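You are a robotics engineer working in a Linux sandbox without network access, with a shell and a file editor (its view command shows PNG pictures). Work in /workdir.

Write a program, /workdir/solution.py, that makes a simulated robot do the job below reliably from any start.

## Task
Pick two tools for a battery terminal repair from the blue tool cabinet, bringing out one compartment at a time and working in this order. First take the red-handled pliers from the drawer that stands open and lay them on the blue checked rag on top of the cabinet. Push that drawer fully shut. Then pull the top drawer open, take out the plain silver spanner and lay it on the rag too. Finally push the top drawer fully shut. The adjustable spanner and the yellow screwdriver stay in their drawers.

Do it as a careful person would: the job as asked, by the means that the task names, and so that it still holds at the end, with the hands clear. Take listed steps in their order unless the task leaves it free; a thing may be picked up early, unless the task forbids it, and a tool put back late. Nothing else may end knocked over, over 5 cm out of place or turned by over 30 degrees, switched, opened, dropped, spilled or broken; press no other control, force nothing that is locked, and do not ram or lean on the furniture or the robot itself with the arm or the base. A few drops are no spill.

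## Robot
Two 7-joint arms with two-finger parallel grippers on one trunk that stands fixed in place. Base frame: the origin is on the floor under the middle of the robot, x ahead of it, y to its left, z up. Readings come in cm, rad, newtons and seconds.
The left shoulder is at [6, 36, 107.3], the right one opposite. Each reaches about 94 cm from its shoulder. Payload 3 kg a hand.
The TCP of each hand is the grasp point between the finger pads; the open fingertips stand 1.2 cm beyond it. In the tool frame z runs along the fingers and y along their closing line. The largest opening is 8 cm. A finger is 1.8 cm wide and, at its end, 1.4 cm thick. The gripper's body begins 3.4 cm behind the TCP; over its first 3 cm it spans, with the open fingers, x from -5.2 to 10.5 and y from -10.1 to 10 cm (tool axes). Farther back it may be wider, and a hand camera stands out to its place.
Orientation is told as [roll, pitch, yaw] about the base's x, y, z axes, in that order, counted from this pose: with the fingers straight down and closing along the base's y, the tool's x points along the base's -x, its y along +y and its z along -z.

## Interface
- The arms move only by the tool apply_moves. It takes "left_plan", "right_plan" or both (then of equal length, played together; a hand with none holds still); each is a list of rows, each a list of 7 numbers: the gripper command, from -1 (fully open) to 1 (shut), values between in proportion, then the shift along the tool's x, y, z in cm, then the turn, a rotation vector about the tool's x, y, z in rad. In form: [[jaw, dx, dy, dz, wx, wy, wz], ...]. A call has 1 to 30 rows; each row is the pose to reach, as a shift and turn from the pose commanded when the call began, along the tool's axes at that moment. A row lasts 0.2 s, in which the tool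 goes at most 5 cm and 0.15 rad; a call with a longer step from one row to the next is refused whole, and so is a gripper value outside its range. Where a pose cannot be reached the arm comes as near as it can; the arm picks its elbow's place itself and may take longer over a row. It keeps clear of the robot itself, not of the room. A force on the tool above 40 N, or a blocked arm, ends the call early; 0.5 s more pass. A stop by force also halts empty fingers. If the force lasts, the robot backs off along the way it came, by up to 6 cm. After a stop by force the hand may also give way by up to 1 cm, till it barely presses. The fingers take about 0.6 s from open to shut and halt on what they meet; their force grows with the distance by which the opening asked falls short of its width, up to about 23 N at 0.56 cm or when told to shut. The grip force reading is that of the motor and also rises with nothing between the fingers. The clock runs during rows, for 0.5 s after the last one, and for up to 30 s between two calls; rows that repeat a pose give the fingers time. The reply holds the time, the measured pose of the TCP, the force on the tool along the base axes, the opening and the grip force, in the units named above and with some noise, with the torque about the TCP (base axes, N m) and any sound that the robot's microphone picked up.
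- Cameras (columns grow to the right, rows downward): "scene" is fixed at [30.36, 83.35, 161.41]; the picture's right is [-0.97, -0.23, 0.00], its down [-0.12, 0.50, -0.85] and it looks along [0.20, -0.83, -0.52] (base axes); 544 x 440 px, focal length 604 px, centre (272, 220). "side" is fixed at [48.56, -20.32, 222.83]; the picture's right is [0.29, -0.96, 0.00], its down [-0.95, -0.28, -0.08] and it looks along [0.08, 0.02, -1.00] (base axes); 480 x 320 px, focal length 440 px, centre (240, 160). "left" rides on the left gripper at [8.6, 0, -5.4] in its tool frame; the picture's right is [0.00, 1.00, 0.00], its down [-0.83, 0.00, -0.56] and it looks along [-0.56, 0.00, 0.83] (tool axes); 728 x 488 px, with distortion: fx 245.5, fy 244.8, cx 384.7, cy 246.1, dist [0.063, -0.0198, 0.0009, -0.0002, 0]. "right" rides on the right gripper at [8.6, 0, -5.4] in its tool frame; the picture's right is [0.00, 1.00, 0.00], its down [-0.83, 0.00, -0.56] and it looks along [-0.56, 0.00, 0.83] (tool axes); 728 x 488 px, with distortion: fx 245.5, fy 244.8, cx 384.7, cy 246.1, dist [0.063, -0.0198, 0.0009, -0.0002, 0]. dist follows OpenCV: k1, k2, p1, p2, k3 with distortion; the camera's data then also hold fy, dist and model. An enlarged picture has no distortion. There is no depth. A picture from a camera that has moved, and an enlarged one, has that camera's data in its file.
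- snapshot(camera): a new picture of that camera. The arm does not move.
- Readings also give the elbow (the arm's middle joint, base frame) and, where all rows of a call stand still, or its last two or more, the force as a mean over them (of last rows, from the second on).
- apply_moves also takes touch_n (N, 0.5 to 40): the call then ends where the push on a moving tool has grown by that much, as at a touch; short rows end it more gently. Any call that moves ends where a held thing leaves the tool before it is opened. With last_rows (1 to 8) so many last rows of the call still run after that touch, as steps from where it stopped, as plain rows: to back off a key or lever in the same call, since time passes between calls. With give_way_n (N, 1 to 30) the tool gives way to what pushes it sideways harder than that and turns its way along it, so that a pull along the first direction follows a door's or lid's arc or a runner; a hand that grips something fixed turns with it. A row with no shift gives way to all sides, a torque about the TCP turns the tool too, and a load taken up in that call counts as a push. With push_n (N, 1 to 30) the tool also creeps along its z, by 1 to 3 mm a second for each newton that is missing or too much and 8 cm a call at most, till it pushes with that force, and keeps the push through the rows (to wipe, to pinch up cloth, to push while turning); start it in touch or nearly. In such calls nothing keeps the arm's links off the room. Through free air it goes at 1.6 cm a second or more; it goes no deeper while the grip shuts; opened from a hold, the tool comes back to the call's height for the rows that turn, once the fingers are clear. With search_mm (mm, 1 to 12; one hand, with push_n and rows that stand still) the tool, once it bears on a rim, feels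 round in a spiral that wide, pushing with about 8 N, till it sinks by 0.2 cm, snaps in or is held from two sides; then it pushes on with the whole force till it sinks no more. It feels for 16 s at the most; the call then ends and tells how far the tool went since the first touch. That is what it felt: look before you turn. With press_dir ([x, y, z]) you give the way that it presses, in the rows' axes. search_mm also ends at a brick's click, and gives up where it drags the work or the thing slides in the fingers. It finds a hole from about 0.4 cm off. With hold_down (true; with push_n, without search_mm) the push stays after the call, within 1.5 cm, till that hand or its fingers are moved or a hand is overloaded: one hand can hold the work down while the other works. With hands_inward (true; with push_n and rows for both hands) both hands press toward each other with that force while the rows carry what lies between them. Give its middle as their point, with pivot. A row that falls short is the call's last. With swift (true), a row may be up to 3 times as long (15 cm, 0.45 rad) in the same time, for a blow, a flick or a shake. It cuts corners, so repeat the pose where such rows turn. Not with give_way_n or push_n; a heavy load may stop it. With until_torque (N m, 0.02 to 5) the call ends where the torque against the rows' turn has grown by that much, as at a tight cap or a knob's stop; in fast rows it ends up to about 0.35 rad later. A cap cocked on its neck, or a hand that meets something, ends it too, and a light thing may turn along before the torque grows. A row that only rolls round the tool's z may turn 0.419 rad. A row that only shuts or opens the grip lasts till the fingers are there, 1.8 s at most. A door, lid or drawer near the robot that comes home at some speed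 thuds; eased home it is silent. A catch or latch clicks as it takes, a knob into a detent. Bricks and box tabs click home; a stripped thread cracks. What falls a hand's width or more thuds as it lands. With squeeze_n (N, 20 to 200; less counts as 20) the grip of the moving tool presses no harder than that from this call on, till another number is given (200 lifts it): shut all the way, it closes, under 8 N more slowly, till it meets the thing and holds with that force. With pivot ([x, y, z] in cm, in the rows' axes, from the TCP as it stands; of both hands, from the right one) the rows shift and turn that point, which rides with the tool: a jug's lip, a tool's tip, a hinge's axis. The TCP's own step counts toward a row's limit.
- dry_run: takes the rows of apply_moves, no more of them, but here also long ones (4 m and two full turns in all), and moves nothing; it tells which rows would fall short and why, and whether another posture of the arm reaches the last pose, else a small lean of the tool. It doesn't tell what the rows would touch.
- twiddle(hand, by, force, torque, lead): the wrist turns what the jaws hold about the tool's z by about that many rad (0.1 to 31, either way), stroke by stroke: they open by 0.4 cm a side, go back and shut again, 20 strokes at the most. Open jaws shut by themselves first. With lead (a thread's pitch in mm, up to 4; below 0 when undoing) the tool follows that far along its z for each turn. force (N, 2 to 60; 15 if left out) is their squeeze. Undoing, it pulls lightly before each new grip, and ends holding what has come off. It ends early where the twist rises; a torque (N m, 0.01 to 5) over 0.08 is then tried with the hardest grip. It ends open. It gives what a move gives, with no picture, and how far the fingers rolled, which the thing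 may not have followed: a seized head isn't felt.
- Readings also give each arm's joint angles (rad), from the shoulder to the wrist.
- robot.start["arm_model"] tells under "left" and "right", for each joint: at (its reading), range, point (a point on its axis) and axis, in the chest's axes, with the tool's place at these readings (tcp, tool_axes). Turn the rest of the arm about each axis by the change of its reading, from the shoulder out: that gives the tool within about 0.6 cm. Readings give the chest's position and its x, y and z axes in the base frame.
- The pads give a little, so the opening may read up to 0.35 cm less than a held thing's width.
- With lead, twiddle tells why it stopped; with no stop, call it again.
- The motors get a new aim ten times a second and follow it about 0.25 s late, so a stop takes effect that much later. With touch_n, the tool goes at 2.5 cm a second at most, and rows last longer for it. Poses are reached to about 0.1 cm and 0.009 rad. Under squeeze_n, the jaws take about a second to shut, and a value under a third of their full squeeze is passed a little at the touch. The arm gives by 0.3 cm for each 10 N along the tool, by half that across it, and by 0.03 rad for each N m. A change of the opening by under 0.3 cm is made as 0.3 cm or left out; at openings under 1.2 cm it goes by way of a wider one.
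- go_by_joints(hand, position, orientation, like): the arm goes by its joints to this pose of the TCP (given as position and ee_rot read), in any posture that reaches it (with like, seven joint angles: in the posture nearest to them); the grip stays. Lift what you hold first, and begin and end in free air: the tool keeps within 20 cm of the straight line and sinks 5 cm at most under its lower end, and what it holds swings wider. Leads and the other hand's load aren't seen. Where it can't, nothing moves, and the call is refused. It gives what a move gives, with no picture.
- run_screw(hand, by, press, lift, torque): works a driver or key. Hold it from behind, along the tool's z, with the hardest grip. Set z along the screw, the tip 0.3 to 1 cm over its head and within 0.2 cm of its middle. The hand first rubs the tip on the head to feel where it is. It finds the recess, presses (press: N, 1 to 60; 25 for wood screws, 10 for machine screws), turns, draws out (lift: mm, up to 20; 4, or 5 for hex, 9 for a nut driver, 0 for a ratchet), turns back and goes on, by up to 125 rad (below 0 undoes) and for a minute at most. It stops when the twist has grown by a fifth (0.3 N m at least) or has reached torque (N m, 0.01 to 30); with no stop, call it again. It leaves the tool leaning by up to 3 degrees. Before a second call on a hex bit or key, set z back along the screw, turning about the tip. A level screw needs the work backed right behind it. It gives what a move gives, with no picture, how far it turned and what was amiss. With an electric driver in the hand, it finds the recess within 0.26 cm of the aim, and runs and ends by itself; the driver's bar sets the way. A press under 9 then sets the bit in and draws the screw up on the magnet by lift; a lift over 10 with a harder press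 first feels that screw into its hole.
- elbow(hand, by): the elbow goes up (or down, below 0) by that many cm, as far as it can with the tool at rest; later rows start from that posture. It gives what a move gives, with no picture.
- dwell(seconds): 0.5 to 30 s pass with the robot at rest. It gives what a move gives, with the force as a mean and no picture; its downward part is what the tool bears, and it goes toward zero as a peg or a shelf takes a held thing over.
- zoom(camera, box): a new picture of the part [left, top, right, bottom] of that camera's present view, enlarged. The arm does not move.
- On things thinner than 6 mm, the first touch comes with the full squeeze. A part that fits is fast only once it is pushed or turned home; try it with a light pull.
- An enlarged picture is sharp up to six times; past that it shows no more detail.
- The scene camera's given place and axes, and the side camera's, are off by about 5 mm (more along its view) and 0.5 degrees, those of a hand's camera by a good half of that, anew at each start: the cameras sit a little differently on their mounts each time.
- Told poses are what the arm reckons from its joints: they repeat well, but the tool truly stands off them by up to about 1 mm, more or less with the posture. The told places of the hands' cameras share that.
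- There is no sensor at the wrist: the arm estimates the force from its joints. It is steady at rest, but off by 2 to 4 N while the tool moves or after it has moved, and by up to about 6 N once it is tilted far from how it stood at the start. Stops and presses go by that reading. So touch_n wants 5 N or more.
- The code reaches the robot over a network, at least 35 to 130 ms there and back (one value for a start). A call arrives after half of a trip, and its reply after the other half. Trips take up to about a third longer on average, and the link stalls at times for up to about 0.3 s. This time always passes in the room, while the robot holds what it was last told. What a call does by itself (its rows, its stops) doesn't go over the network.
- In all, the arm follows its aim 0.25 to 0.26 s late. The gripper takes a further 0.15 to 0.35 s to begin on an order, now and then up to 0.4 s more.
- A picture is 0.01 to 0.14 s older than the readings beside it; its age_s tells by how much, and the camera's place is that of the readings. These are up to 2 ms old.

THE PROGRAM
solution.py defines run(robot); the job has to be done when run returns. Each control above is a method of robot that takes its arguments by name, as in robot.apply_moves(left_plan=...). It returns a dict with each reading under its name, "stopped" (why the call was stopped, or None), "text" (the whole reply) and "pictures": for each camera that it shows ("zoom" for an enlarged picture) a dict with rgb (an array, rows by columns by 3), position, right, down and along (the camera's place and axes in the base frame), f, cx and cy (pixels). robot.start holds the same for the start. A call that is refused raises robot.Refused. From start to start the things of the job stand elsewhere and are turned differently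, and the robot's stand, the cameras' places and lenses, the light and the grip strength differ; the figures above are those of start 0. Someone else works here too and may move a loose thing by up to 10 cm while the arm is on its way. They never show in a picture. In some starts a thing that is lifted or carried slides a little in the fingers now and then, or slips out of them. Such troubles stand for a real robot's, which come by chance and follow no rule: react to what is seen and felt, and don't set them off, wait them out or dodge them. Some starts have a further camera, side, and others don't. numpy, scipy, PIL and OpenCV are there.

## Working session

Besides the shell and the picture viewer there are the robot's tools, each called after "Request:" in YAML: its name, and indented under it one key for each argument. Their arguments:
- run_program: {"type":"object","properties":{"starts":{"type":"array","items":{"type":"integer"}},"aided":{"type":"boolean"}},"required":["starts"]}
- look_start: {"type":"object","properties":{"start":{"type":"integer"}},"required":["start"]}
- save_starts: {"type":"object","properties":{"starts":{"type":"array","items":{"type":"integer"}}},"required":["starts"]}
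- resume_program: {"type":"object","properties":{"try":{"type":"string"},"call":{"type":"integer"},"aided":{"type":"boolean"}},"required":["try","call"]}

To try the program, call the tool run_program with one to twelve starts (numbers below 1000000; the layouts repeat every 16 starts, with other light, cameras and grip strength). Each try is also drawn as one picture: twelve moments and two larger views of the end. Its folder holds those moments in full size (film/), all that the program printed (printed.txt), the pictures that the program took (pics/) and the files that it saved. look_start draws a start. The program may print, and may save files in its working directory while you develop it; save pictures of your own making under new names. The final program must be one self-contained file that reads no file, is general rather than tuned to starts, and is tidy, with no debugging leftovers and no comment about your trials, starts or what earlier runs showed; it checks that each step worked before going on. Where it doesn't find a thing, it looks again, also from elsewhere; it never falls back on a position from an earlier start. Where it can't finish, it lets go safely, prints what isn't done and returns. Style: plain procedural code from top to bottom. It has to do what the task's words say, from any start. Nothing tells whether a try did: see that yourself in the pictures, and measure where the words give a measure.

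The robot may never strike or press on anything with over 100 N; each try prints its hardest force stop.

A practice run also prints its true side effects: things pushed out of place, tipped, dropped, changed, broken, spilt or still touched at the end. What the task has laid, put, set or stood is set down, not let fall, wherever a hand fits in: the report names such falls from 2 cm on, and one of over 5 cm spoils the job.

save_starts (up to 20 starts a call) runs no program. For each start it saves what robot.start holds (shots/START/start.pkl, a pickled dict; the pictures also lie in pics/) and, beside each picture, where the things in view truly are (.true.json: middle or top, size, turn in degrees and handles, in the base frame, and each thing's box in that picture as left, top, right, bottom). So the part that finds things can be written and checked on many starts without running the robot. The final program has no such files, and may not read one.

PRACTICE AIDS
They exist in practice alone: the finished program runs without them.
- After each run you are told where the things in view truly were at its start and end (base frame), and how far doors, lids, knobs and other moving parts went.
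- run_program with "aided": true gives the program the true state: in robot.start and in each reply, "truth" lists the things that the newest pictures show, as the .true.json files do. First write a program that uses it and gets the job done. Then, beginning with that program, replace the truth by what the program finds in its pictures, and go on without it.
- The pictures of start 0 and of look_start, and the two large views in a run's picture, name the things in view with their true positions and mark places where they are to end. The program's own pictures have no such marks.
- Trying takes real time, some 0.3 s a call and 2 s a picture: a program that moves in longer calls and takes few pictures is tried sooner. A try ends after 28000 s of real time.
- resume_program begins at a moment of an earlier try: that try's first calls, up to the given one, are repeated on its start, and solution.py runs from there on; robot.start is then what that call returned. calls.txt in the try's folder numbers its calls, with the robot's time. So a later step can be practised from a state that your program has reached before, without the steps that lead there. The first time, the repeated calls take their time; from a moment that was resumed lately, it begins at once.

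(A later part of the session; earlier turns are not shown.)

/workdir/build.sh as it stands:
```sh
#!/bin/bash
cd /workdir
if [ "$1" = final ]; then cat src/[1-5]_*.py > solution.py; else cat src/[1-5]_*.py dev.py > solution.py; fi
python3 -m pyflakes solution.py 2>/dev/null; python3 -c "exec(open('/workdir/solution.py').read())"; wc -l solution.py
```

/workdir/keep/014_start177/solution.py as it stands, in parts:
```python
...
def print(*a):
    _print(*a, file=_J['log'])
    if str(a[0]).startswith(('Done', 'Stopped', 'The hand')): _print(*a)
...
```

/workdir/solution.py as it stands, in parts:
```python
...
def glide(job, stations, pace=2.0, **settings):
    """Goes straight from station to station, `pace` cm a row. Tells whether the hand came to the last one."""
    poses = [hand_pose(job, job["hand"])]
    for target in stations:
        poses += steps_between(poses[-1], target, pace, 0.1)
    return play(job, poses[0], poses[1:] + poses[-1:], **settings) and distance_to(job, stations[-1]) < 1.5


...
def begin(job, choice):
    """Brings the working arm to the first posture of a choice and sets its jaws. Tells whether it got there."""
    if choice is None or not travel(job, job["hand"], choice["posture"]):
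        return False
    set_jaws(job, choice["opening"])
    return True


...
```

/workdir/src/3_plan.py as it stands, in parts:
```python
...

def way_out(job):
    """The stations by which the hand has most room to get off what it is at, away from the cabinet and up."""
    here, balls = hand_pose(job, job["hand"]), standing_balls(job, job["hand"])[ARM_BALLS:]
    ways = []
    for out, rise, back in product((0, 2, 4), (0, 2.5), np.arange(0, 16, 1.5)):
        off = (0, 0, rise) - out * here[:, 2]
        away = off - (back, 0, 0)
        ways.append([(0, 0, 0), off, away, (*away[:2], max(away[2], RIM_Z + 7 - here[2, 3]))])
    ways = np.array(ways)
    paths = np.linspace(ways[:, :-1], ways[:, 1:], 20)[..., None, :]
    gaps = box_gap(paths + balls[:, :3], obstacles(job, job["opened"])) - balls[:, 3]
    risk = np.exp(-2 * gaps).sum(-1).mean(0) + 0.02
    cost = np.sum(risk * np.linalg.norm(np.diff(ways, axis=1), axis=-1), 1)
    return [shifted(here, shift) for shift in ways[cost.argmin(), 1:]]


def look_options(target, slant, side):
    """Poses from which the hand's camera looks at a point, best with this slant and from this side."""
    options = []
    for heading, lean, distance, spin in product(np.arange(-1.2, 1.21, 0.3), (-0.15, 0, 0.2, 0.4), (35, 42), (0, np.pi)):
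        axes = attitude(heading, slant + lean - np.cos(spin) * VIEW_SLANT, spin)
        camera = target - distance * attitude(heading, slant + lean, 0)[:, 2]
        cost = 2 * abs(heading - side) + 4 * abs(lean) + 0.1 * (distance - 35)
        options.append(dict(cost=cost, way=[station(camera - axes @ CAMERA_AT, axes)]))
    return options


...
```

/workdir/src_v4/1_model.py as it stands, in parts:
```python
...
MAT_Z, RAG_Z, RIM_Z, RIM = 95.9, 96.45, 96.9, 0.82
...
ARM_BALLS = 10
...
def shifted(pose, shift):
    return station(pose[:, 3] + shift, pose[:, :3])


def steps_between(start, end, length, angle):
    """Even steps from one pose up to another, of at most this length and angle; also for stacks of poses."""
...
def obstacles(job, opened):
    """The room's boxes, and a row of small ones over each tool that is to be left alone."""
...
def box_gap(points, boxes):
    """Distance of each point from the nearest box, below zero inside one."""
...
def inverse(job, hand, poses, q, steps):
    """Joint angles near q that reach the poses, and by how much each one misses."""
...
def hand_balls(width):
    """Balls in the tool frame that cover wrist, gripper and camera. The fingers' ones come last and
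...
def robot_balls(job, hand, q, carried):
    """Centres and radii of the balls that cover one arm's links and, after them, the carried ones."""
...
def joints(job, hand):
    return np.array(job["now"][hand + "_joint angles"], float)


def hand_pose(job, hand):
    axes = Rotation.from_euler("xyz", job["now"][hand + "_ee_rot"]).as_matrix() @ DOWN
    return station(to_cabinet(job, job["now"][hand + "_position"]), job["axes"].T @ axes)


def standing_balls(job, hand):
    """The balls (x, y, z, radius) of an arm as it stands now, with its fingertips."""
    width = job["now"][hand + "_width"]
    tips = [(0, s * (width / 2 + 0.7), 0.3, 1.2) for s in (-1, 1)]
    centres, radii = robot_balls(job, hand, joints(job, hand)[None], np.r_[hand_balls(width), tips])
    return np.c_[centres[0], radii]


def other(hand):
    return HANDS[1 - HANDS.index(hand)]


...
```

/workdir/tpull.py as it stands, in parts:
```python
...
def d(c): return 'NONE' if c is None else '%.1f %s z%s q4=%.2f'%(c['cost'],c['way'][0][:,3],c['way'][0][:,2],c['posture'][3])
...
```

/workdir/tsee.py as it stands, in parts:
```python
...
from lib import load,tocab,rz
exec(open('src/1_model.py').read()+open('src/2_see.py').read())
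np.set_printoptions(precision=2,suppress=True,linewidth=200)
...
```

```bash
cd /workdir && python3 - <<'EOF'
p='src/1_model.py'; s=open(p).read()
i=s.index('def standing_balls(job, hand):'); j=s.index('def other(hand):')
s=s[:i]+'''def whole_arm(job, hand, q):
    """Centres and radii of the balls that cover an arm up to its fingertips, as wide apart as they are now."""
    width = job["now"][hand + "_width"]
    tips = [(0, s * (width / 2 + 0.7), 0.3, 1.2) for s in (-1, 1)]
    return robot_balls(job, hand, q, np.r_[hand_balls(width), tips])


def standing_balls(job, hand):
    """The balls (x, y, z, radius) of an arm as it stands now."""
    centres, radii = whole_arm(job, hand, joints(job, hand)[None])
    return np.c_[centres[0], radii]


'''+s[j:]
open(p,'w').write(s)
p='src/3_plan.py'; s=open(p).read()
i=s.index('def way_out(job):'); j=s.index('def look_options(')
s=s[:i]+'''def way_out(job):
    """The stations by which the working arm has most room to get off what it is at, away from the cabinet and up."""
    hand, boxes = job["hand"], obstacles(job, job["opened"])
    here, ways = hand_pose(job, hand), []
    for out, rise, back in product((0, 2.5, 4.5), (0, 2.5), np.arange(0, 16, 1.5)):
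        off = shifted(here, (0, 0, rise) - out * here[:, 2])
        away = shifted(off, (-back, 0, 0))
        ways.append([here, off, away, shifted(away, (0, 0, max(RIM_Z + 7 - away[2, 3], 0)))])
    ways = np.array(ways)
    q, cost = np.tile(joints(job, hand), (len(ways), 1)), 0
    for k in range(1, ways.shape[1]):
        steps = steps_between(ways[:, k - 1], ways[:, k], 1.5, 1)
        stride = np.linalg.norm(ways[:, k, :, 3] - ways[:, k - 1, :, 3], axis=1) / len(steps)
        for poses in steps:
            q, miss = inverse(job, hand, poses, q, 4)
            centres, radii = whole_arm(job, hand, q)
            gap = box_gap(centres, boxes) - radii
            gap[:, :ARM_BALLS] -= 1.5
            cost += stride * (0.02 + miss + np.exp(-2 * gap).sum(1))
    return list(ways[cost.argmin(), 1:])


'''+s[j:]
open(p,'w').write(s)
EOF
(timeout 570 python3 tout2.py 3 65 > o1.txt &  timeout 570 python3 tout2.py 2 65 > o2.txt; wait); cut -c1-230 o1.txt o2.txt | tail -60
```

```text
3 spanner grasp [-20.89 -19.66  -2.24   0.  ] [1.3  1.3  4.67 0.01] [1.3  1.3  4.67 0.01] [array([0., 0., 0.]), array([0., 0., 0.]), array([ 0. ,  0. , 18.8])] 0.12
6 spanner grasp [ 0.61  1.09 -0.72  0.  ] [ 1.3   1.3  10.71  0.01] [ 1.3   1.3  10.71  0.01] [array([0., 0., 0.]), array([0., 0., 0.]), array([ 0. ,  0. , 18.8])] 0.10
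12 spanner grasp [-3.8  13.32 -2.7   0.  ] [1.43 1.43 9.84 0.01] [1.43 1.43 9.84 0.01] [array([0., 0., 0.]), array([0., 0., 0.]), array([ 0. ,  0. , 18.7])] 0.10
1 pliers grasp [-15.24   8.52   1.72   0.  ] [ 1.47  1.47 10.04  0.01] [ 1.47  1.47 10.04  0.01] [array([0., 0., 0.]), array([0., 0., 0.]), array([ 0. ,  0. , 29.4])] 0.11
2 pliers grasp [-21.67 -13.04   1.43   0.  ] [0.45 0.45 7.29 0.01] [0.45 0.45 7.29 0.01] [array([0., 0., 0.]), array([0., 0., 0.]), array([ 0. ,  0. , 29.6])] 0.16
4 pliers grasp [-17.55   7.21   1.61   0.  ] [1.43 1.43 8.32 0.01] [1.43 1.43 8.32 0.01] [array([0., 0., 0.]), array([0., 0., 0.]), array([ 0. ,  0. , 29.4])] 0.12
     [-13.2  -4.2 100.4] 2 [-45.9 -37.7 138.2] 0.8 [ 1.28 -0.3  -0.7   2.57 -0.7   0.68  1.28]
     [-13.2  -4.2 103.2] 2 [-46.4 -39.3 137.8] -0.8 [ 1.28 -0.37 -0.68  2.54 -0.69  0.77  1.26]
     [-13.2  -4.6  96.2] 2 [-43.5 -37.  137.7] 1.5 [ 1.52 -0.26 -0.99  2.59 -0.83  0.59  1.39]
     [-13.2  -4.6  99. ] 2 [-43.9 -39.5 137. ] -1.0 [ 1.5  -0.35 -0.94  2.57 -0.83  0.7   1.38]
     [-13.2  -4.6 101.8] 2 [-44.2 -41.3 136.3] -2.8 [ 1.48 -0.42 -0.89  2.54 -0.82  0.8   1.36]
     [-13.2  -4.6  96.4] 2 [-42.8 -38.2 137.1] 0.3 [ 1.6  -0.3  -1.07  2.58 -0.88  0.63  1.42]
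     [-13.2  -4.6  99.1] 2 [-43.1 -40.5 136.3] -2.0 [ 1.57 -0.39 -1.01  2.56 -0.88  0.74  1.41]
     [-13.2  -4.6 101.8] 2 [-43.4 -42.3 135.6] -3.8 [ 1.55 -0.46 -0.95  2.54 -0.87  0.83  1.39]
15 pliers grasp [-14.79  17.66  -1.99   0.  ] [1.44 1.44 7.64 0.01] [1.44 1.44 7.64 0.01] [array([0., 0., 0.]), array([0., 0., 0.]), array([ 0. ,  0. , 29.5])] 0.13
12 pliers grasp [-19.41 -16.61   2.28   0.  ] [1.43 1.43 6.09 0.08] [1.43 1.43 6.09 0.01] [array([0., 0., 0.]), array([0., 0., 0.]), array([ 0. ,  0. , 29.5])] 0.18
15 spanner grasp [-9.27  1.64  0.16  0.  ] [1.43 1.43 7.17 0.01] [1.43 1.43 7.17 0.01] [array([0., 0., 0.]), array([0., 0., 0.]), array([ 0. ,  0. , 18.7])] 0.12
15 spanner grasp [-14.24 -22.46  -2.64   0.  ] [1.43 1.43 5.1  0.01] [1.43 1.43 5.81 0.01] [array([0., 0., 0.]), array([0., 0., 0.]), array([ 0. ,  0. , 18.7])] 0.12
6 pliers grasp [-22.98  -6.88  -1.45   0.  ] [ 1.15  1.15 11.54  0.01] [ 1.15  1.15 11.54  0.01] [array([0., 0., 0.]), array([0., 0., 0.]), array([ 0. ,  0. , 29.4])] 0.15
6 pliers grasp [-20.21   4.94   1.1    0.  ] [1.43 1.43 8.7  0.01] [1.43 1.43 8.7  0.01] [array([0., 0., 0.]), array([0., 0., 0.]), array([ 0. ,  0. , 29.5])] 0.15
380 old<0: 10 new<0: 0 min -1.1909637451171875 0.3006534099578859 miss>1.5 1 0
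     [-13.2 -16.7 102.5] 2 [-57.7 -38.1 138.5] 0.4 [ 1.02 -0.23 -0.78  2.48 -0.74  0.55  1.08]
     [-13.2 -17.4 100.5] 2 [-56.9 -37.9 138.4] 0.6 [ 1.1  -0.2  -0.89  2.5  -0.78  0.5   1.11]
     [-13.2 -17.4 103.2] 2 [-57.9 -39.7 137.9] -1.2 [ 1.09 -0.28 -0.86  2.48 -0.78  0.59  1.09]
     [-13.2 -17.4 101.1] 2 [-57.1 -38.6 138.1] -0.1 [ 1.13 -0.23 -0.92  2.49 -0.8   0.53  1.12]
     [-13.2 -17.4 103.9] 2 [-58.  -40.4 137.7] -1.9 [ 1.12 -0.3  -0.88  2.47 -0.8   0.62  1.1 ]
13 pliers grasp [ -4.32 -22.04   0.62   0.  ] [ 2.08  2.08 -1.89  0.02] [2.08 2.08 5.35 0.01] [array([0., 0., 0.]), array([0., 0., 0.]), array([ 0. ,  0. , 28.1])] 0.16
13 spanner grasp [-9.65  3.36 -2.17  0.  ] [ 1.3   1.3  11.28  0.01] [ 1.3   1.3  11.79  0.01] [array([0., 0., 0.]), array([0., 0., 0.]), array([ 0. ,  0. , 18.8])] 0.11
14 spanner grasp [-15.99  10.46  -2.44   0.  ] [ 1.3   1.3  10.06  0.01] [ 1.3   1.3  10.06  0.01] [array([0., 0., 0.]), array([0., 0., 0.]), array([ 0. ,  0. , 18.8])] 0.13
9 spanner grasp [-18.18   0.9    0.58   0.  ] [1.43 1.43 9.59 0.01] [1.43 1.43 9.28 0.01] [array([0., 0., 0.]), array([0., 0., 0.]), array([ 0. ,  0. , 18.7])] 0.12
7 spanner grasp [-17.1   21.18   0.71   0.  ] [1.43 1.43 1.86 0.02] [1.43 1.43 1.86 0.02] [array([0., 0., 0.]), array([0., 0., 0.]), array([ 0. ,  0. , 18.6])] 0.11
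1 spanner grasp [-15.07  10.4   -1.     0.  ] [1.47 1.47 5.7  0.01] [1.47 1.47 5.7  0.01] [array([0., 0., 0.]), array([0., 0., 0.]), array([ 0. ,  0. , 18.6])] 0.15
12 spanner grasp [-8.13 -2.35  2.47  0.  ] [1.43 1.43 7.4  0.01] [1.43 1.43 8.42 0.01] [array([0., 0., 0.]), array([0., 0., 0.]), array([ 0. ,  0. , 18.7])] 0.11
5 spanner grasp [-5.96 -5.01 -1.88  0.  ] [ 1.3   1.3  11.01  0.01] [ 1.3   1.3  11.01  0.01] [array([0., 0., 0.]), array([0., 0., 0.]), array([ 0. ,  0. , 18.8])] 0.11
13 spanner grasp [-10.91   0.22   2.71   0.  ] [1.43 1.43 4.   0.01] [1.43 1.43 4.   0.01] [array([0., 0., 0.]), array([0., 0., 0.]), array([ 0. ,  0. , 18.6])] 0.13
13 spanner grasp [-12.47   6.33   0.04   0.  ] [1.43 1.43 3.39 0.01] [1.43 1.43 3.39 0.01] [array([0., 0., 0.]), array([0., 0., 0.]), array([ 0. ,  0. , 18.6])] 0.13
8 spanner grasp [-19.55   1.27  -3.06   0.  ] [1.43 1.43 9.33 0.01] [1.43 1.43 9.19 0.01] [array([0., 0., 0.]), array([0., 0., 0.]), array([ 0. ,  0. , 18.7])] 0.11
13 pliers grasp [-17.02 -10.68   0.7    0.  ] [1.43 1.43 6.1  0.01] [1.43 1.43 6.12 0.01] [array([0., 0., 0.]), array([0., 0., 0.]), array([ 0. ,  0. , 29.4])] 0.14
0 pliers grasp [-12.86  14.62  -2.7    0.  ] [1.3  1.3  7.36 0.01] [1.3  1.3  7.36 0.01] [array([0., 0., 0.]), array([0., 0., 0.]), array([ 0. ,  0. , 29.6])] 0.14
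12 spanner grasp [-18.89  -2.88   1.89   0.  ] [1.44 1.44 6.37 0.01] [1.44 1.44 6.26 0.01] [array([0., 0., 0.]), array([0., 0., 0.]), array([ 0. ,  0. , 18.7])] 0.13
14 spanner grasp [-13.41  15.79  -0.58   0.  ] [ 1.3   1.3  10.25  1.17] [ 1.3   1.3  10.25  0.03] [array([0., 0., 0.]), array([0., 0., 0.]), array([ 0. ,  0. , 18.8])] 0.14
6 spanner grasp [-10.7   10.41   2.43   0.  ] [1.47 1.47 6.76 0.01] [1.47 1.47 6.76 0.01] [array([0., 0., 0.]), array([0., 0., 0.]), array([ 0. ,  0. , 18.6])] 0.10
11 pliers grasp [-18.72   3.72   2.86   0.  ] [1.44 1.44 6.29 0.02] [1.44 1.44 6.56 0.02] [array([0., 0., 0.]), array([0., 0., 0.]), array([ 0. ,  0. , 29.5])] 0.19
13 spanner grasp [-23.18  -4.18  -1.27   0.  ] [1.3  1.3  7.31 0.01] [1.3  1.3  7.31 0.01] [array([0., 0., 0.]), array([0., 0., 0.]), array([ 0. ,  0. , 18.8])] 0.12
13 spanner grasp [  0.36 -18.71   0.11   0.  ] [1.3  1.3  6.15 0.01] [1.3  1.3  7.   0.01] [array([0., 0., 0.]), array([0., 0., 0.]), array([ 0. ,  0. , 18.8])] 0.10
3 pliers grasp [-22.36  -0.68   2.43   0.  ] [1.3  1.3  7.31 0.01] [1.3  1.3  7.31 0.01] [array([0., 0., 0.]), array([0., 0., 0.]), array([ 0. ,  0. , 29.6])] 0.14
14 pliers grasp [-19.93 -16.72  -0.16   0.  ] [1.3  1.3  7.35 0.01] [1.3  1.3  7.35 0.01] [array([0., 0., 0.]), array([0., 0., 0.]), array([ 0. ,  0. , 29.6])] 0.12
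7 pliers grasp [-11.1  -11.71   2.93   0.  ] [1.43 1.43 5.97 0.02] [1.43 1.43 5.97 0.02] [array([0., 0., 0.]), array([0., 0., 0.]), array([ 0. ,  0. , 29.4])] 0.18
5 pliers grasp [-15.25 -13.85   0.16   0.  ] [1.48 1.48 9.26 0.01] [1.48 1.48 9.28 0.01] [array([0., 0., 0.]), array([0., 0., 0.]), array([ 0. ,  0. , 29.4])] 0.12
15 pliers grasp [-21.57  17.45  -0.27   0.  ] [1.43 1.43 5.69 0.01] [1.43 1.43 5.69 0.01] [array([0., 0., 0.]), array([0., 0., 0.]), array([ 0. ,  0. , 29.5])] 0.13
10 pliers grasp [-22.91  12.62  -2.74   0.  ] [1.43 1.43 5.33 0.01] [1.43 1.43 5.99 0.01] [array([0., 0., 0.]), array([0., 0., 0.]), array([ 0. ,  0. , 29.4])] 0.11
7 pliers grasp [-21.04  15.07   2.09   0.  ] [1.3  1.3  7.31 0.01] [1.3  1.3  7.31 0.01] [array([0., 0., 0.]), array([0., 0., 0.]), array([ 0. ,  0. , 29.6])] 0.13
7 spanner grasp [-13.21   7.15  -0.08   0.  ] [1.43 1.43 3.22 0.01] [1.43 1.43 3.22 0.01] [array([0., 0., 0.]), array([0., 0., 0.]), array([ 0. ,  0. , 18.6])] 0.11
6 pliers grasp [-15.95  18.93   1.67   0.  ] [1.48 1.48 8.74 0.01] [1.48 1.48 8.74 0.01] [array([0., 0., 0.]), array([0., 0., 0.]), array([ 0. ,  0. , 29.4])] 0.13
2 pliers grasp [ -8.99 -20.01   0.67   0.  ] [0.35 0.21 6.31 0.01] [0.35 0.35 6.31 0.01] [array([0., 0., 0.]), array([0., 0., 0.]), array([ 0. ,  0. , 29.5])] 0.24
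7 pliers grasp [-19.58   6.46  -2.29   0.  ] [1.47 1.47 6.66 0.01] [1.47 1.47 6.66 0.01] [array([0., 0., 0.]), array([0., 0., 0.]), array([ 0. ,  0. , 29.4])] 0.13
8 spanner grasp [-16.09 -10.18   2.32   0.  ] [1.43 1.43 6.61 0.02] [1.43 1.43 6.65 0.02] [array([0., 0., 0.]), array([0., 0., 0.]), array([ 0. ,  0. , 18.7])] 0.16
3 spanner grasp [-6.97  6.97 -3.03  0.  ] [1.43 1.43 5.48 0.01] [1.43 1.43 5.48 0.01] [array([0., 0., 0.]), array([0., 0., 0.]), array([ 0. ,  0. , 18.6])] 0.11
13 spanner grasp [ -2.63 -13.76   2.58   0.  ] [1.43 1.43 7.1  0.01] [1.43 1.43 7.73 0.01] [array([0., 0., 0.]), array([0., 0., 0.]), array([ 0. ,  0. , 18.6])] 0.17
367 old<0: 7 new<0: 0 min -1.099000334739685 0.3514583587646485 miss>1.5 4 0
```

```bash
cd /workdir && python3 - <<'EOF'
import re
n=0
for f in ('o1.txt','o2.txt'):
    for l in open(f):
        if l.startswith(' ') or 'old<0' in l: continue
        g=[[float(x) for x in m.split()] for m in re.findall(r'\[([-\d. ]+)\]',l)[:3]]
        if g[2][2]<1 or g[2][3]>1.5 or g[2][1]<min(g[2][0],.5)-.15: print(l[:200]); n+=1
print('bad new exits:',n)
EOF
./build.sh final && diff final_v1.py solution.py | head -90
```

```text
bad new exits: 0
1274 solution.py
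291,292c291,292
< def standing_balls(job, hand):
<     """The balls (x, y, z, radius) of an arm as it stands now, with its fingertips."""
---
> def whole_arm(job, hand, q):
>     """Centres and radii of the balls that cover an arm up to its fingertips, as wide apart as they are now."""
295c295,300
<     centres, radii = robot_balls(job, hand, joints(job, hand)[None], np.r_[hand_balls(width), tips])
---
>     return robot_balls(job, hand, q, np.r_[hand_balls(width), tips])
> 
> 
> def standing_balls(job, hand):
>     """The balls (x, y, z, radius) of an arm as it stands now."""
>     centres, radii = whole_arm(job, hand, joints(job, hand)[None])
683a689,710
> def way_out(job):
>     """The stations by which the working arm has most room to get off what it is at, away from the cabinet and up."""
>     hand, boxes = job["hand"], obstacles(job, job["opened"])
>     here, ways = hand_pose(job, hand), []
>     for out, rise, back in product((0, 2.5, 4.5), (0, 2.5), np.arange(0, 16, 1.5)):
>         off = shifted(here, (0, 0, rise) - out * here[:, 2])
>         away = shifted(off, (-back, 0, 0))
>         ways.append([here, off, away, shifted(away, (0, 0, max(RIM_Z + 7 - away[2, 3], 0)))])
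>     ways = np.array(ways)
>     q, cost = np.tile(joints(job, hand), (len(ways), 1)), 0
>     for k in range(1, ways.shape[1]):
>         steps = steps_between(ways[:, k - 1], ways[:, k], 1.5, 1)
>         stride = np.linalg.norm(ways[:, k, :, 3] - ways[:, k - 1, :, 3], axis=1) / len(steps)
>         for poses in steps:
>             q, miss = inverse(job, hand, poses, q, 4)
>             centres, radii = whole_arm(job, hand, q)
>             gap = box_gap(centres, boxes) - radii
>             gap[:, :ARM_BALLS] -= 1.5
>             cost += stride * (0.02 + miss + np.exp(-2 * gap).sum(1))
>     return list(ways[cost.argmin(), 1:])
> 
> 
943,948c970,973
<     """Takes the hand from wherever it was stopped, round the top handle, up into free air."""
<     here = hand_pose(job, job["hand"])
<     back = shifted(here, -4 * here[:, 2])
<     if back[2, 3] < RIM_Z + 1 and here[0, 3] < 12:
<         back = shifted(back, (min(LIP_X - 13 - back[0, 3], 0), 0, 1))
<     glide(job, [shifted(here, -4 * here[:, 2]), back, shifted(back, (0, 0, max(RIM_Z + 7 - back[2, 3], 0)))], touch_n=15)
---
>     """Takes the hand from wherever it was stopped up into free air, planning anew after each touch."""
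>     for _ in range(3):
>         if glide(job, way_out(job), touch_n=15):
>             return
```

Request:
run_program:
  starts: [48001,217]
  aided: false

```text
start 48001: the program ran to its end; ended at 264 s after 110 calls; force stops 0; side effects: none; picture: runs/021_start48001/film.png
truly, at the start (base frame, cm): pliers middle [64.4, 1.8, 73.7], turned -135.0 degrees; blue checked rag middle [94.2, -17.2, 96.3], its own corners [[81.1, -5.5, 96.3], [82.3, -29.4, 96.3], [106.5, -28.4, 96.3], [105.3, -4.5, 96.3]], 100% lying open; second tool cabinet drawer middle [55.3, -13.0, 75.5], slid to 30.0 (shut 0.0, open 37.5); top tool cabinet drawer middle [85.3, -13.0, 86.3], slid to 0.0 (shut 0.0, open 37.5)
truly, at the end (base frame, cm): pliers middle [91.9, -23.1, 97.1], turned -178.0 degrees; blue checked rag middle [94.2, -17.2, 96.3], its own corners [[81.1, -5.5, 96.3], [82.3, -29.4, 96.3], [106.4, -28.4, 96.3], [105.3, -4.5, 96.3]], 100% lying open; second tool cabinet drawer middle [85.3, -13.0, 75.5], slid to -0.0 (shut 0.0, open 37.5); top tool cabinet drawer middle [85.3, -13.0, 86.3], slid to -0.0 (shut 0.0, open 37.5); spanner middle [91.2, -13.9, 96.8], turned -177.0 degrees
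truly, parts that move: second tool cabinet drawer slides from 0 (shut) to 375 (open) mm: 300 at the start, -0 to 300 on the way, -0 at the end; top tool cabinet drawer slides from 0 (shut) to 375 (open) mm: 0 at the start, 0 to 370.8 on the way, -0 at the end; third tool cabinet drawer slides from 0 (shut) to 375 (open) mm: 0 at the start, 0 to 0 on the way, 0 at the end; fourth tool cabinet drawer slides from 0 (shut) to 375 (open) mm: 0 at the start, 0 to 0 on the way, 0 at the end; digital scale tare button slides from 0 (shut) to 2 (open) mm: -0 at the start, -0 to -0 on the way, -0 at the end
Done: the pliers and the spanner lie on the rag and both drawers are shut.

start 217: the program ran to its end; ended at 440 s after 176 calls; force stops 0; side effects: none; picture: runs/021_start217/film.png
truly, at the start (base frame, cm): pliers middle [41.3, 5.5, 73.7], turned 123.0 degrees; blue checked rag middle [84.2, -12.2, 96.3], its own corners [[71.1, -0.5, 96.3], [72.3, -24.4, 96.3], [96.5, -23.4, 96.3], [95.3, 0.5, 96.3]], 100% lying open; second tool cabinet drawer middle [45.3, -8.0, 75.5], slid to 30.0 (shut 0.0, open 37.5); top tool cabinet drawer middle [75.3, -8.0, 86.3], slid to 0.0 (shut 0.0, open 37.5)
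truly, at the end (base frame, cm): pliers middle [84.8, -18.0, 97.1], turned 3.0 degrees; blue checked rag middle [84.2, -12.2, 96.3], its own corners [[71.1, -0.5, 96.3], [72.3, -24.4, 96.3], [96.4, -23.4, 96.3], [95.2, 0.5, 96.3]], 100% lying open; second tool cabinet drawer middle [75.3, -8.0, 75.5], slid to -0.0 (shut 0.0, open 37.5); top tool cabinet drawer middle [75.3, -8.0, 86.3], slid to -0.0 (shut 0.0, open 37.5); spanner middle [84.4, -8.2, 96.8], turned 4.0 degrees
truly, parts that move: second tool cabinet drawer slides from 0 (shut) to 375 (open) mm: 300 at the start, -0 to 369.7 on the way, -0 at the end; top tool cabinet drawer slides from 0 (shut) to 375 (open) mm: 0 at the start, 0 to 369.9 on the way, -0 at the end; third tool cabinet drawer slides from 0 (shut) to 375 (open) mm: 0 at the start, 0 to 0 on the way, 0 at the end; fourth tool cabinet drawer slides from 0 (shut) to 375 (open) mm: 0 at the start, 0 to 0 on the way, 0 at the end; digital scale tare button slides from 0 (shut) to 2 (open) mm: -0 at the start, -0 to -0 on the way, -0 at the end
Done: the pliers and the spanner lie on the rag and both drawers are shut.
```

```bash
cd /workdir && cp solution.py final_v2.py && cat > devout.py <<'EOF'

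_reach_down, _way_out, _glide, _given_up = reach_down, way_out, glide, {}
def reach_down(job, name, where, place, choice):
    n = _given_up[name] = _given_up.get(name, 0) + 1
    if n == 1:
        begin(job, choice)
        way = choice["plan"](place)
        glide(job, [way["ready"]], 2.0, touch_n=10) and glide(job, [way["near"]], 0.5, touch_n=10)
        return None
    way = _reach_down(job, name, where, place, choice)
    return None if n == 2 else way
def withdraw(job):
    for _ in range(3):
        way, here = way_out(job), hand_pose(job, job["hand"])
        ok = glide(job, way, touch_n=15)
        print("out", here[:, 3].round(), (way[1][:, 3] - here[:, 3]).round(1), ok, job["now"]["stopped"])
        if ok:
            return
EOF
cat final_v2.py devout.py > solution.py
```

```text
(no output)
```

Request:
run_program:
  starts: [48001,48003,48005,48007,221,223]
  aided: true

```text
start 48001: the program ran to its end; ended at 451 s after 173 calls; force stops 0; side effects: none; picture: runs/022_start48001/film.png
truly, at the start (base frame, cm): pliers middle [64.4, 1.8, 73.7], turned -135.0 degrees; blue checked rag middle [94.2, -17.2, 96.3], its own corners [[81.1, -5.5, 96.3], [82.3, -29.4, 96.3], [106.5, -28.4, 96.3], [105.3, -4.5, 96.3]], 100% lying open; second tool cabinet drawer middle [55.3, -13.0, 75.5], slid to 30.0 (shut 0.0, open 37.5); top tool cabinet drawer middle [85.3, -13.0, 86.3], slid to 0.0 (shut 0.0, open 37.5)
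truly, at the end (base frame, cm): pliers middle [91.1, -24.7, 97.1], turned -177.0 degrees; blue checked rag middle [94.2, -17.2, 96.3], its own corners [[81.1, -5.5, 96.3], [82.3, -29.4, 96.3], [106.4, -28.4, 96.3], [105.3, -4.5, 96.3]], 100% lying open; second tool cabinet drawer middle [85.3, -13.0, 75.5], slid to -0.0 (shut 0.0, open 37.5); top tool cabinet drawer middle [85.3, -13.0, 86.3], slid to -0.0 (shut 0.0, open 37.5); spanner middle [91.9, -17.7, 96.8], turned -176.0 degrees
truly, parts that move: second tool cabinet drawer slides from 0 (shut) to 375 (open) mm: 300 at the start, -0 to 371.7 on the way, -0 at the end; top tool cabinet drawer slides from 0 (shut) to 375 (open) mm: 0 at the start, 0 to 370.2 on the way, -0 at the end; third tool cabinet drawer slides from 0 (shut) to 375 (open) mm: 0 at the start, 0 to 0 on the way, 0 at the end; fourth tool cabinet drawer slides from 0 (shut) to 375 (open) mm: 0 at the start, 0 to 0 on the way, 0 at the end; digital scale tare button slides from 0 (shut) to 2 (open) mm: -0 at the start, -0 to -0 on the way, -0 at the end
out [-4. 14. 77.] [-4.5  0.   0. ] True None
out [-11.  14.  74.] [0. 0. 0.] True None
out [-21. -19.  88.] [0. 0. 0.] True None
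out [-21. -19.  85.] [0. 0. 0.] True None
Done: the pliers and the spanner lie on the rag and both drawers are shut.

start 48003: the program ran to its end; ended at 505 s after 190 calls; force stops 0; side effects: none; picture: runs/022_start48003/film.png
truly, at the start (base frame, cm): pliers middle [64.6, -2.4, 73.7], turned -29.0 degrees; blue checked rag middle [94.2, -12.2, 96.3], its own corners [[81.1, -0.5, 96.3], [82.3, -24.4, 96.3], [106.5, -23.4, 96.3], [105.3, 0.5, 96.3]], 100% lying open; second tool cabinet drawer middle [55.3, -8.0, 75.5], slid to 30.0 (shut 0.0, open 37.5); top tool cabinet drawer middle [85.3, -8.0, 86.3], slid to 0.0 (shut 0.0, open 37.5); adjustable spanner middle [61.1, -21.9, 73.7], turned -88.0 degrees
truly, at the end (base frame, cm): pliers middle [91.7, -18.1, 97.1], turned 3.0 degrees; blue checked rag middle [94.2, -12.1, 96.3], its own corners [[81.1, -0.5, 96.3], [82.3, -24.3, 96.3], [106.4, -23.4, 96.3], [105.3, 0.5, 96.3]], 100% lying open; second tool cabinet drawer middle [85.3, -8.0, 75.5], slid to -0.0 (shut 0.0, open 37.5); top tool cabinet drawer middle [85.3, -8.0, 86.3], slid to -0.0 (shut 0.0, open 37.5); spanner middle [91.4, -8.3, 96.8], turned -176.0 degrees
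truly, parts that move: second tool cabinet drawer slides from 0 (shut) to 375 (open) mm: 300 at the start, -0 to 300 on the way, -0 at the end; top tool cabinet drawer slides from 0 (shut) to 375 (open) mm: 0 at the start, 0 to 372 on the way, -0 at the end; third tool cabinet drawer slides from 0 (shut) to 375 (open) mm: 0 at the start, 0 to 0 on the way, 0 at the end; fourth tool cabinet drawer slides from 0 (shut) to 375 (open) mm: 0 at the start, 0 to 0 on the way, 0 at the end; digital scale tare button slides from 0 (shut) to 2 (open) mm: -0 at the start, -0 to -0 on the way, -0 at the end
out [-6.  7. 77.] [-3.  0.  0.] True None
out [-11.   6.  74.] [0. 0. 0.] True None
out [-9. -9. 88.] [0. 0. 0.] True None
out [-8. -9. 85.] [0. 0. 0.] True None
out [-9. -9. 96.] [0.  0.  2.5] True None
out [-16.  -7.  89.] [-0.  0.  5.] True None
Done: the pliers and the spanner lie on the rag and both drawers are shut.

start 48005: the program ran to its end; ended at 444 s after 167 calls; force stops 0; side effects: none; picture: runs/022_start48005/film.png
truly, at the start (base frame, cm): pliers middle [67.5, -5.6, 73.7], turned -73.0 degrees; blue checked rag middle [94.2, -17.2, 96.3], its own corners [[81.1, -5.5, 96.3], [82.3, -29.4, 96.3], [106.5, -28.4, 96.3], [105.3, -4.5, 96.3]], 100% lying open; second tool cabinet drawer middle [55.3, -13.0, 75.5], slid to 30.0 (shut 0.0, open 37.5); top tool cabinet drawer middle [85.3, -13.0, 86.3], slid to 0.0 (shut 0.0, open 37.5)
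truly, at the end (base frame, cm): pliers middle [92.5, -21.6, 97.1], turned 3.0 degrees; blue checked rag middle [94.2, -17.2, 96.3], its own corners [[81.1, -5.5, 96.3], [82.3, -29.4, 96.3], [106.5, -28.4, 96.3], [105.3, -4.5, 96.3]], 100% lying open; second tool cabinet drawer middle [85.3, -13.0, 75.5], slid to -0.0 (shut 0.0, open 37.5); top tool cabinet drawer middle [85.3, -13.0, 86.3], slid to -0.0 (shut 0.0, open 37.5); spanner middle [92.2, -10.2, 96.8], turned 4.0 degrees
truly, parts that move: second tool cabinet drawer slides from 0 (shut) to 375 (open) mm: 300 at the start, -0 to 369.6 on the way, -0 at the end; top tool cabinet drawer slides from 0 (shut) to 375 (open) mm: 0 at the start, 0 to 369.7 on the way, -0 at the end; third tool cabinet drawer slides from 0 (shut) to 375 (open) mm: 0 at the start, 0 to 0 on the way, 0 at the end; fourth tool cabinet drawer slides from 0 (shut) to 375 (open) mm: 0 at the start, 0 to 0 on the way, 0 at the end; digital scale tare button slides from 0 (shut) to 2 (open) mm: -0 at the start, -0 to -0 on the way, -0 at the end
out [-9.  9. 77.] [-4.5  0.   0. ] True None
out [-8.  7. 74.] [-5.3  2.3  3.8] True None
out [-4. -4. 88.] [0. 0. 0.] True None
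out [-5. -4. 85.] [0. 0. 0.] True None
Done: the pliers and the spanner lie on the rag and both drawers are shut.

start 48007: the program ran to its end; ended at 476 s after 181 calls; force stops 0; side effects: none; picture: runs/022_start48007/film.png
truly, at the start (base frame, cm): pliers middle [69.7, 3.1, 73.7], turned -48.0 degrees; blue checked rag middle [94.2, -12.2, 96.3], its own corners [[81.1, -0.5, 96.3], [82.3, -24.4, 96.3], [106.5, -23.4, 96.3], [105.3, 0.5, 96.3]], 100% lying open; second tool cabinet drawer middle [55.3, -8.0, 75.5], slid to 30.0 (shut 0.0, open 37.5); top tool cabinet drawer middle [85.3, -8.0, 86.3], slid to 0.0 (shut 0.0, open 37.5)
truly, at the end (base frame, cm): pliers middle [92.0, -17.8, 97.1], turned 3.0 degrees; blue checked rag middle [94.2, -12.2, 96.3], its own corners [[81.1, -0.5, 96.3], [82.3, -24.4, 96.3], [106.4, -23.4, 96.3], [105.3, 0.5, 96.3]], 100% lying open; second tool cabinet drawer middle [85.3, -8.0, 75.5], slid to -0.0 (shut 0.0, open 37.5); top tool cabinet drawer middle [85.3, -8.0, 86.3], slid to -0.0 (shut 0.0, open 37.5); spanner middle [92.2, -8.6, 96.8], turned -175.0 degrees
truly, parts that move: second tool cabinet drawer slides from 0 (shut) to 375 (open) mm: 300 at the start, -0 to 372.5 on the way, -0 at the end; top tool cabinet drawer slides from 0 (shut) to 375 (open) mm: 0 at the start, 0 to 371.2 on the way, -0 at the end; third tool cabinet drawer slides from 0 (shut) to 375 (open) mm: 0 at the start, 0 to 0 on the way, 0 at the end; fourth tool cabinet drawer slides from 0 (shut) to 375 (open) mm: 0 at the start, 0 to 0 on the way, 0 at the end; digital scale tare button slides from 0 (shut) to 2 (open) mm: -0 at the start, -0 to -0 on the way, -0 at the end
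out [-7. 13. 77.] [-2.4  1.   2.1] True None
out [-6. 11. 74.] [-4.6  1.9  6.3] True None
out [-28.  -7.  88.] [1.9 0.3 6.6] True None
out [-27.  -7.  85.] [1.4 0.1 6.8] True None
out [-17.  -7.  89.] [0.  0.  2.5] True None
Done: the pliers and the spanner lie on the rag and both drawers are shut.

start 221: the program ran to its end; ended at 452 s after 168 calls; force stops 0; side effects: none; picture: runs/022_start221/film.png
truly, at the start (base frame, cm): pliers middle [71.8, 13.1, 73.7], turned 36.0 degrees; blue checked rag middle [94.2, -12.2, 96.3], its own corners [[81.1, -0.5, 96.3], [82.3, -24.4, 96.3], [106.5, -23.4, 96.3], [105.3, 0.5, 96.3]], 100% lying open; second tool cabinet drawer middle [55.3, -8.0, 75.5], slid to 30.0 (shut 0.0, open 37.5); top tool cabinet drawer middle [85.3, -8.0, 86.3], slid to 0.0 (shut 0.0, open 37.5)
truly, at the end (base frame, cm): pliers middle [92.1, -17.7, 97.1], turned 3.0 degrees; blue checked rag middle [94.2, -12.2, 96.3], its own corners [[81.1, -0.5, 96.3], [82.3, -24.4, 96.3], [106.5, -23.4, 96.3], [105.3, 0.5, 96.3]], 100% lying open; second tool cabinet drawer middle [85.3, -8.0, 75.5], slid to -0.0 (shut 0.0, open 37.5); top tool cabinet drawer middle [85.3, -8.0, 86.3], slid to -0.0 (shut 0.0, open 37.5); spanner middle [91.1, -8.5, 96.8], turned 4.0 degrees
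truly, parts that move: second tool cabinet drawer slides from 0 (shut) to 375 (open) mm: 300 at the start, -0 to 370.5 on the way, -0 at the end; top tool cabinet drawer slides from 0 (shut) to 375 (open) mm: 0 at the start, 0 to 370.3 on the way, -0 at the end; third tool cabinet drawer slides from 0 (shut) to 375 (open) mm: 0 at the start, 0 to 0 on the way, 0 at the end; digital scale tare button slides from 0 (shut) to 2 (open) mm: -0 at the start, -0 to -0 on the way, -0 at the end; fourth tool cabinet drawer slides from 0 (shut) to 375 (open) mm: 0 at the start, 0 to 0 on the way, 0 at the end
out [-7. 20. 77.] [-3.  0.  0.] True None
out [-6. 20. 74.] [-3.5 -1.4  6.3] True None
out [-17. -18.  88.] [0. 0. 0.] True None
out [-17. -19.  85.] [0. 0. 0.] True None
Done: the pliers and the spanner lie on the rag and both drawers are shut.

start 223: the program ran to its end; ended at 693 s after 274 calls; force stops 0; side effects: none; picture: runs/022_start223/film.png
truly, at the start (base frame, cm): pliers middle [58.6, 11.7, 73.7], turned -30.0 degrees; blue checked rag middle [84.2, -12.2, 96.3], its own corners [[71.1, -0.5, 96.3], [72.3, -24.4, 96.3], [96.5, -23.4, 96.3], [95.3, 0.5, 96.3]], 100% lying open; second tool cabinet drawer middle [45.3, -8.0, 75.5], slid to 30.0 (shut 0.0, open 37.5); top tool cabinet drawer middle [75.3, -8.0, 86.3], slid to 0.0 (shut 0.0, open 37.5)
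truly, at the end (base frame, cm): pliers middle [84.5, -18.1, 97.1], turned 4.0 degrees; blue checked rag middle [84.2, -12.2, 96.3], its own corners [[71.1, -0.5, 96.3], [72.3, -24.4, 96.3], [96.4, -23.4, 96.3], [95.3, 0.5, 96.3]], 100% lying open; second tool cabinet drawer middle [75.3, -8.0, 75.5], slid to -0.0 (shut 0.0, open 37.5); top tool cabinet drawer middle [75.3, -8.0, 86.3], slid to -0.0 (shut 0.0, open 37.5); spanner middle [84.2, -8.1, 96.8], turned -176.0 degrees
truly, parts that move: second tool cabinet drawer slides from 0 (shut) to 375 (open) mm: 300 at the start, -0 to 372.7 on the way, -0 at the end; top tool cabinet drawer slides from 0 (shut) to 375 (open) mm: 0 at the start, 0 to 370.8 on the way, -0 at the end; third tool cabinet drawer slides from 0 (shut) to 375 (open) mm: 0 at the start, 0 to 0 on the way, 0 at the end; digital scale tare button slides from 0 (shut) to 2 (open) mm: -0 at the start, -0 to -0 on the way, -0 at the end; fourth tool cabinet drawer slides from 0 (shut) to 375 (open) mm: 0 at the start, 0 to 0 on the way, 0 at the end
out [-8. 19. 76.] [-1.5  0.   0. ] True None
out [-8. 20. 74.] [-3.  -0.   4.5] True None
out [-17.  13.  78.] [-0.  0.  7.] True None
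out [-17.  14.  77.] [0. 0. 0.] True None
out [ -7. -19.  87.] [ 0. -0.  7.] True None
out [ -7. -19.  85.] [0. 0. 0.] True None
out [-17.  -9.  89.] [0.  0.  2.5] True None
Done: the pliers and the spanner lie on the rag and both drawers are shut.
```

```bash
cd /workdir && cp final_v2.py solution.py && wc -l solution.py
```

```text
1274 solution.py
```

```bash
cd /workdir && ./build.sh final && cmp solution.py final_v2.py && echo same && grep -c "_given_up\|truth\|log.txt" solution.py; tail -3 solution.py; cat runs/022_*/printed.txt | grep -c "^out.*True None"; cat runs/022_*/printed.txt | grep -c "^out"; ls runs | tail -8
```

```text
1274 solution.py
same
0
            let_go(job)
        except robot.Refused as refusal:
            print(f"The hand could not be taken clear: {refusal}")
30
30
021_start217
021_start48001
022_start221
022_start223
022_start48001
022_start48003
022_start48005
022_start48007
```

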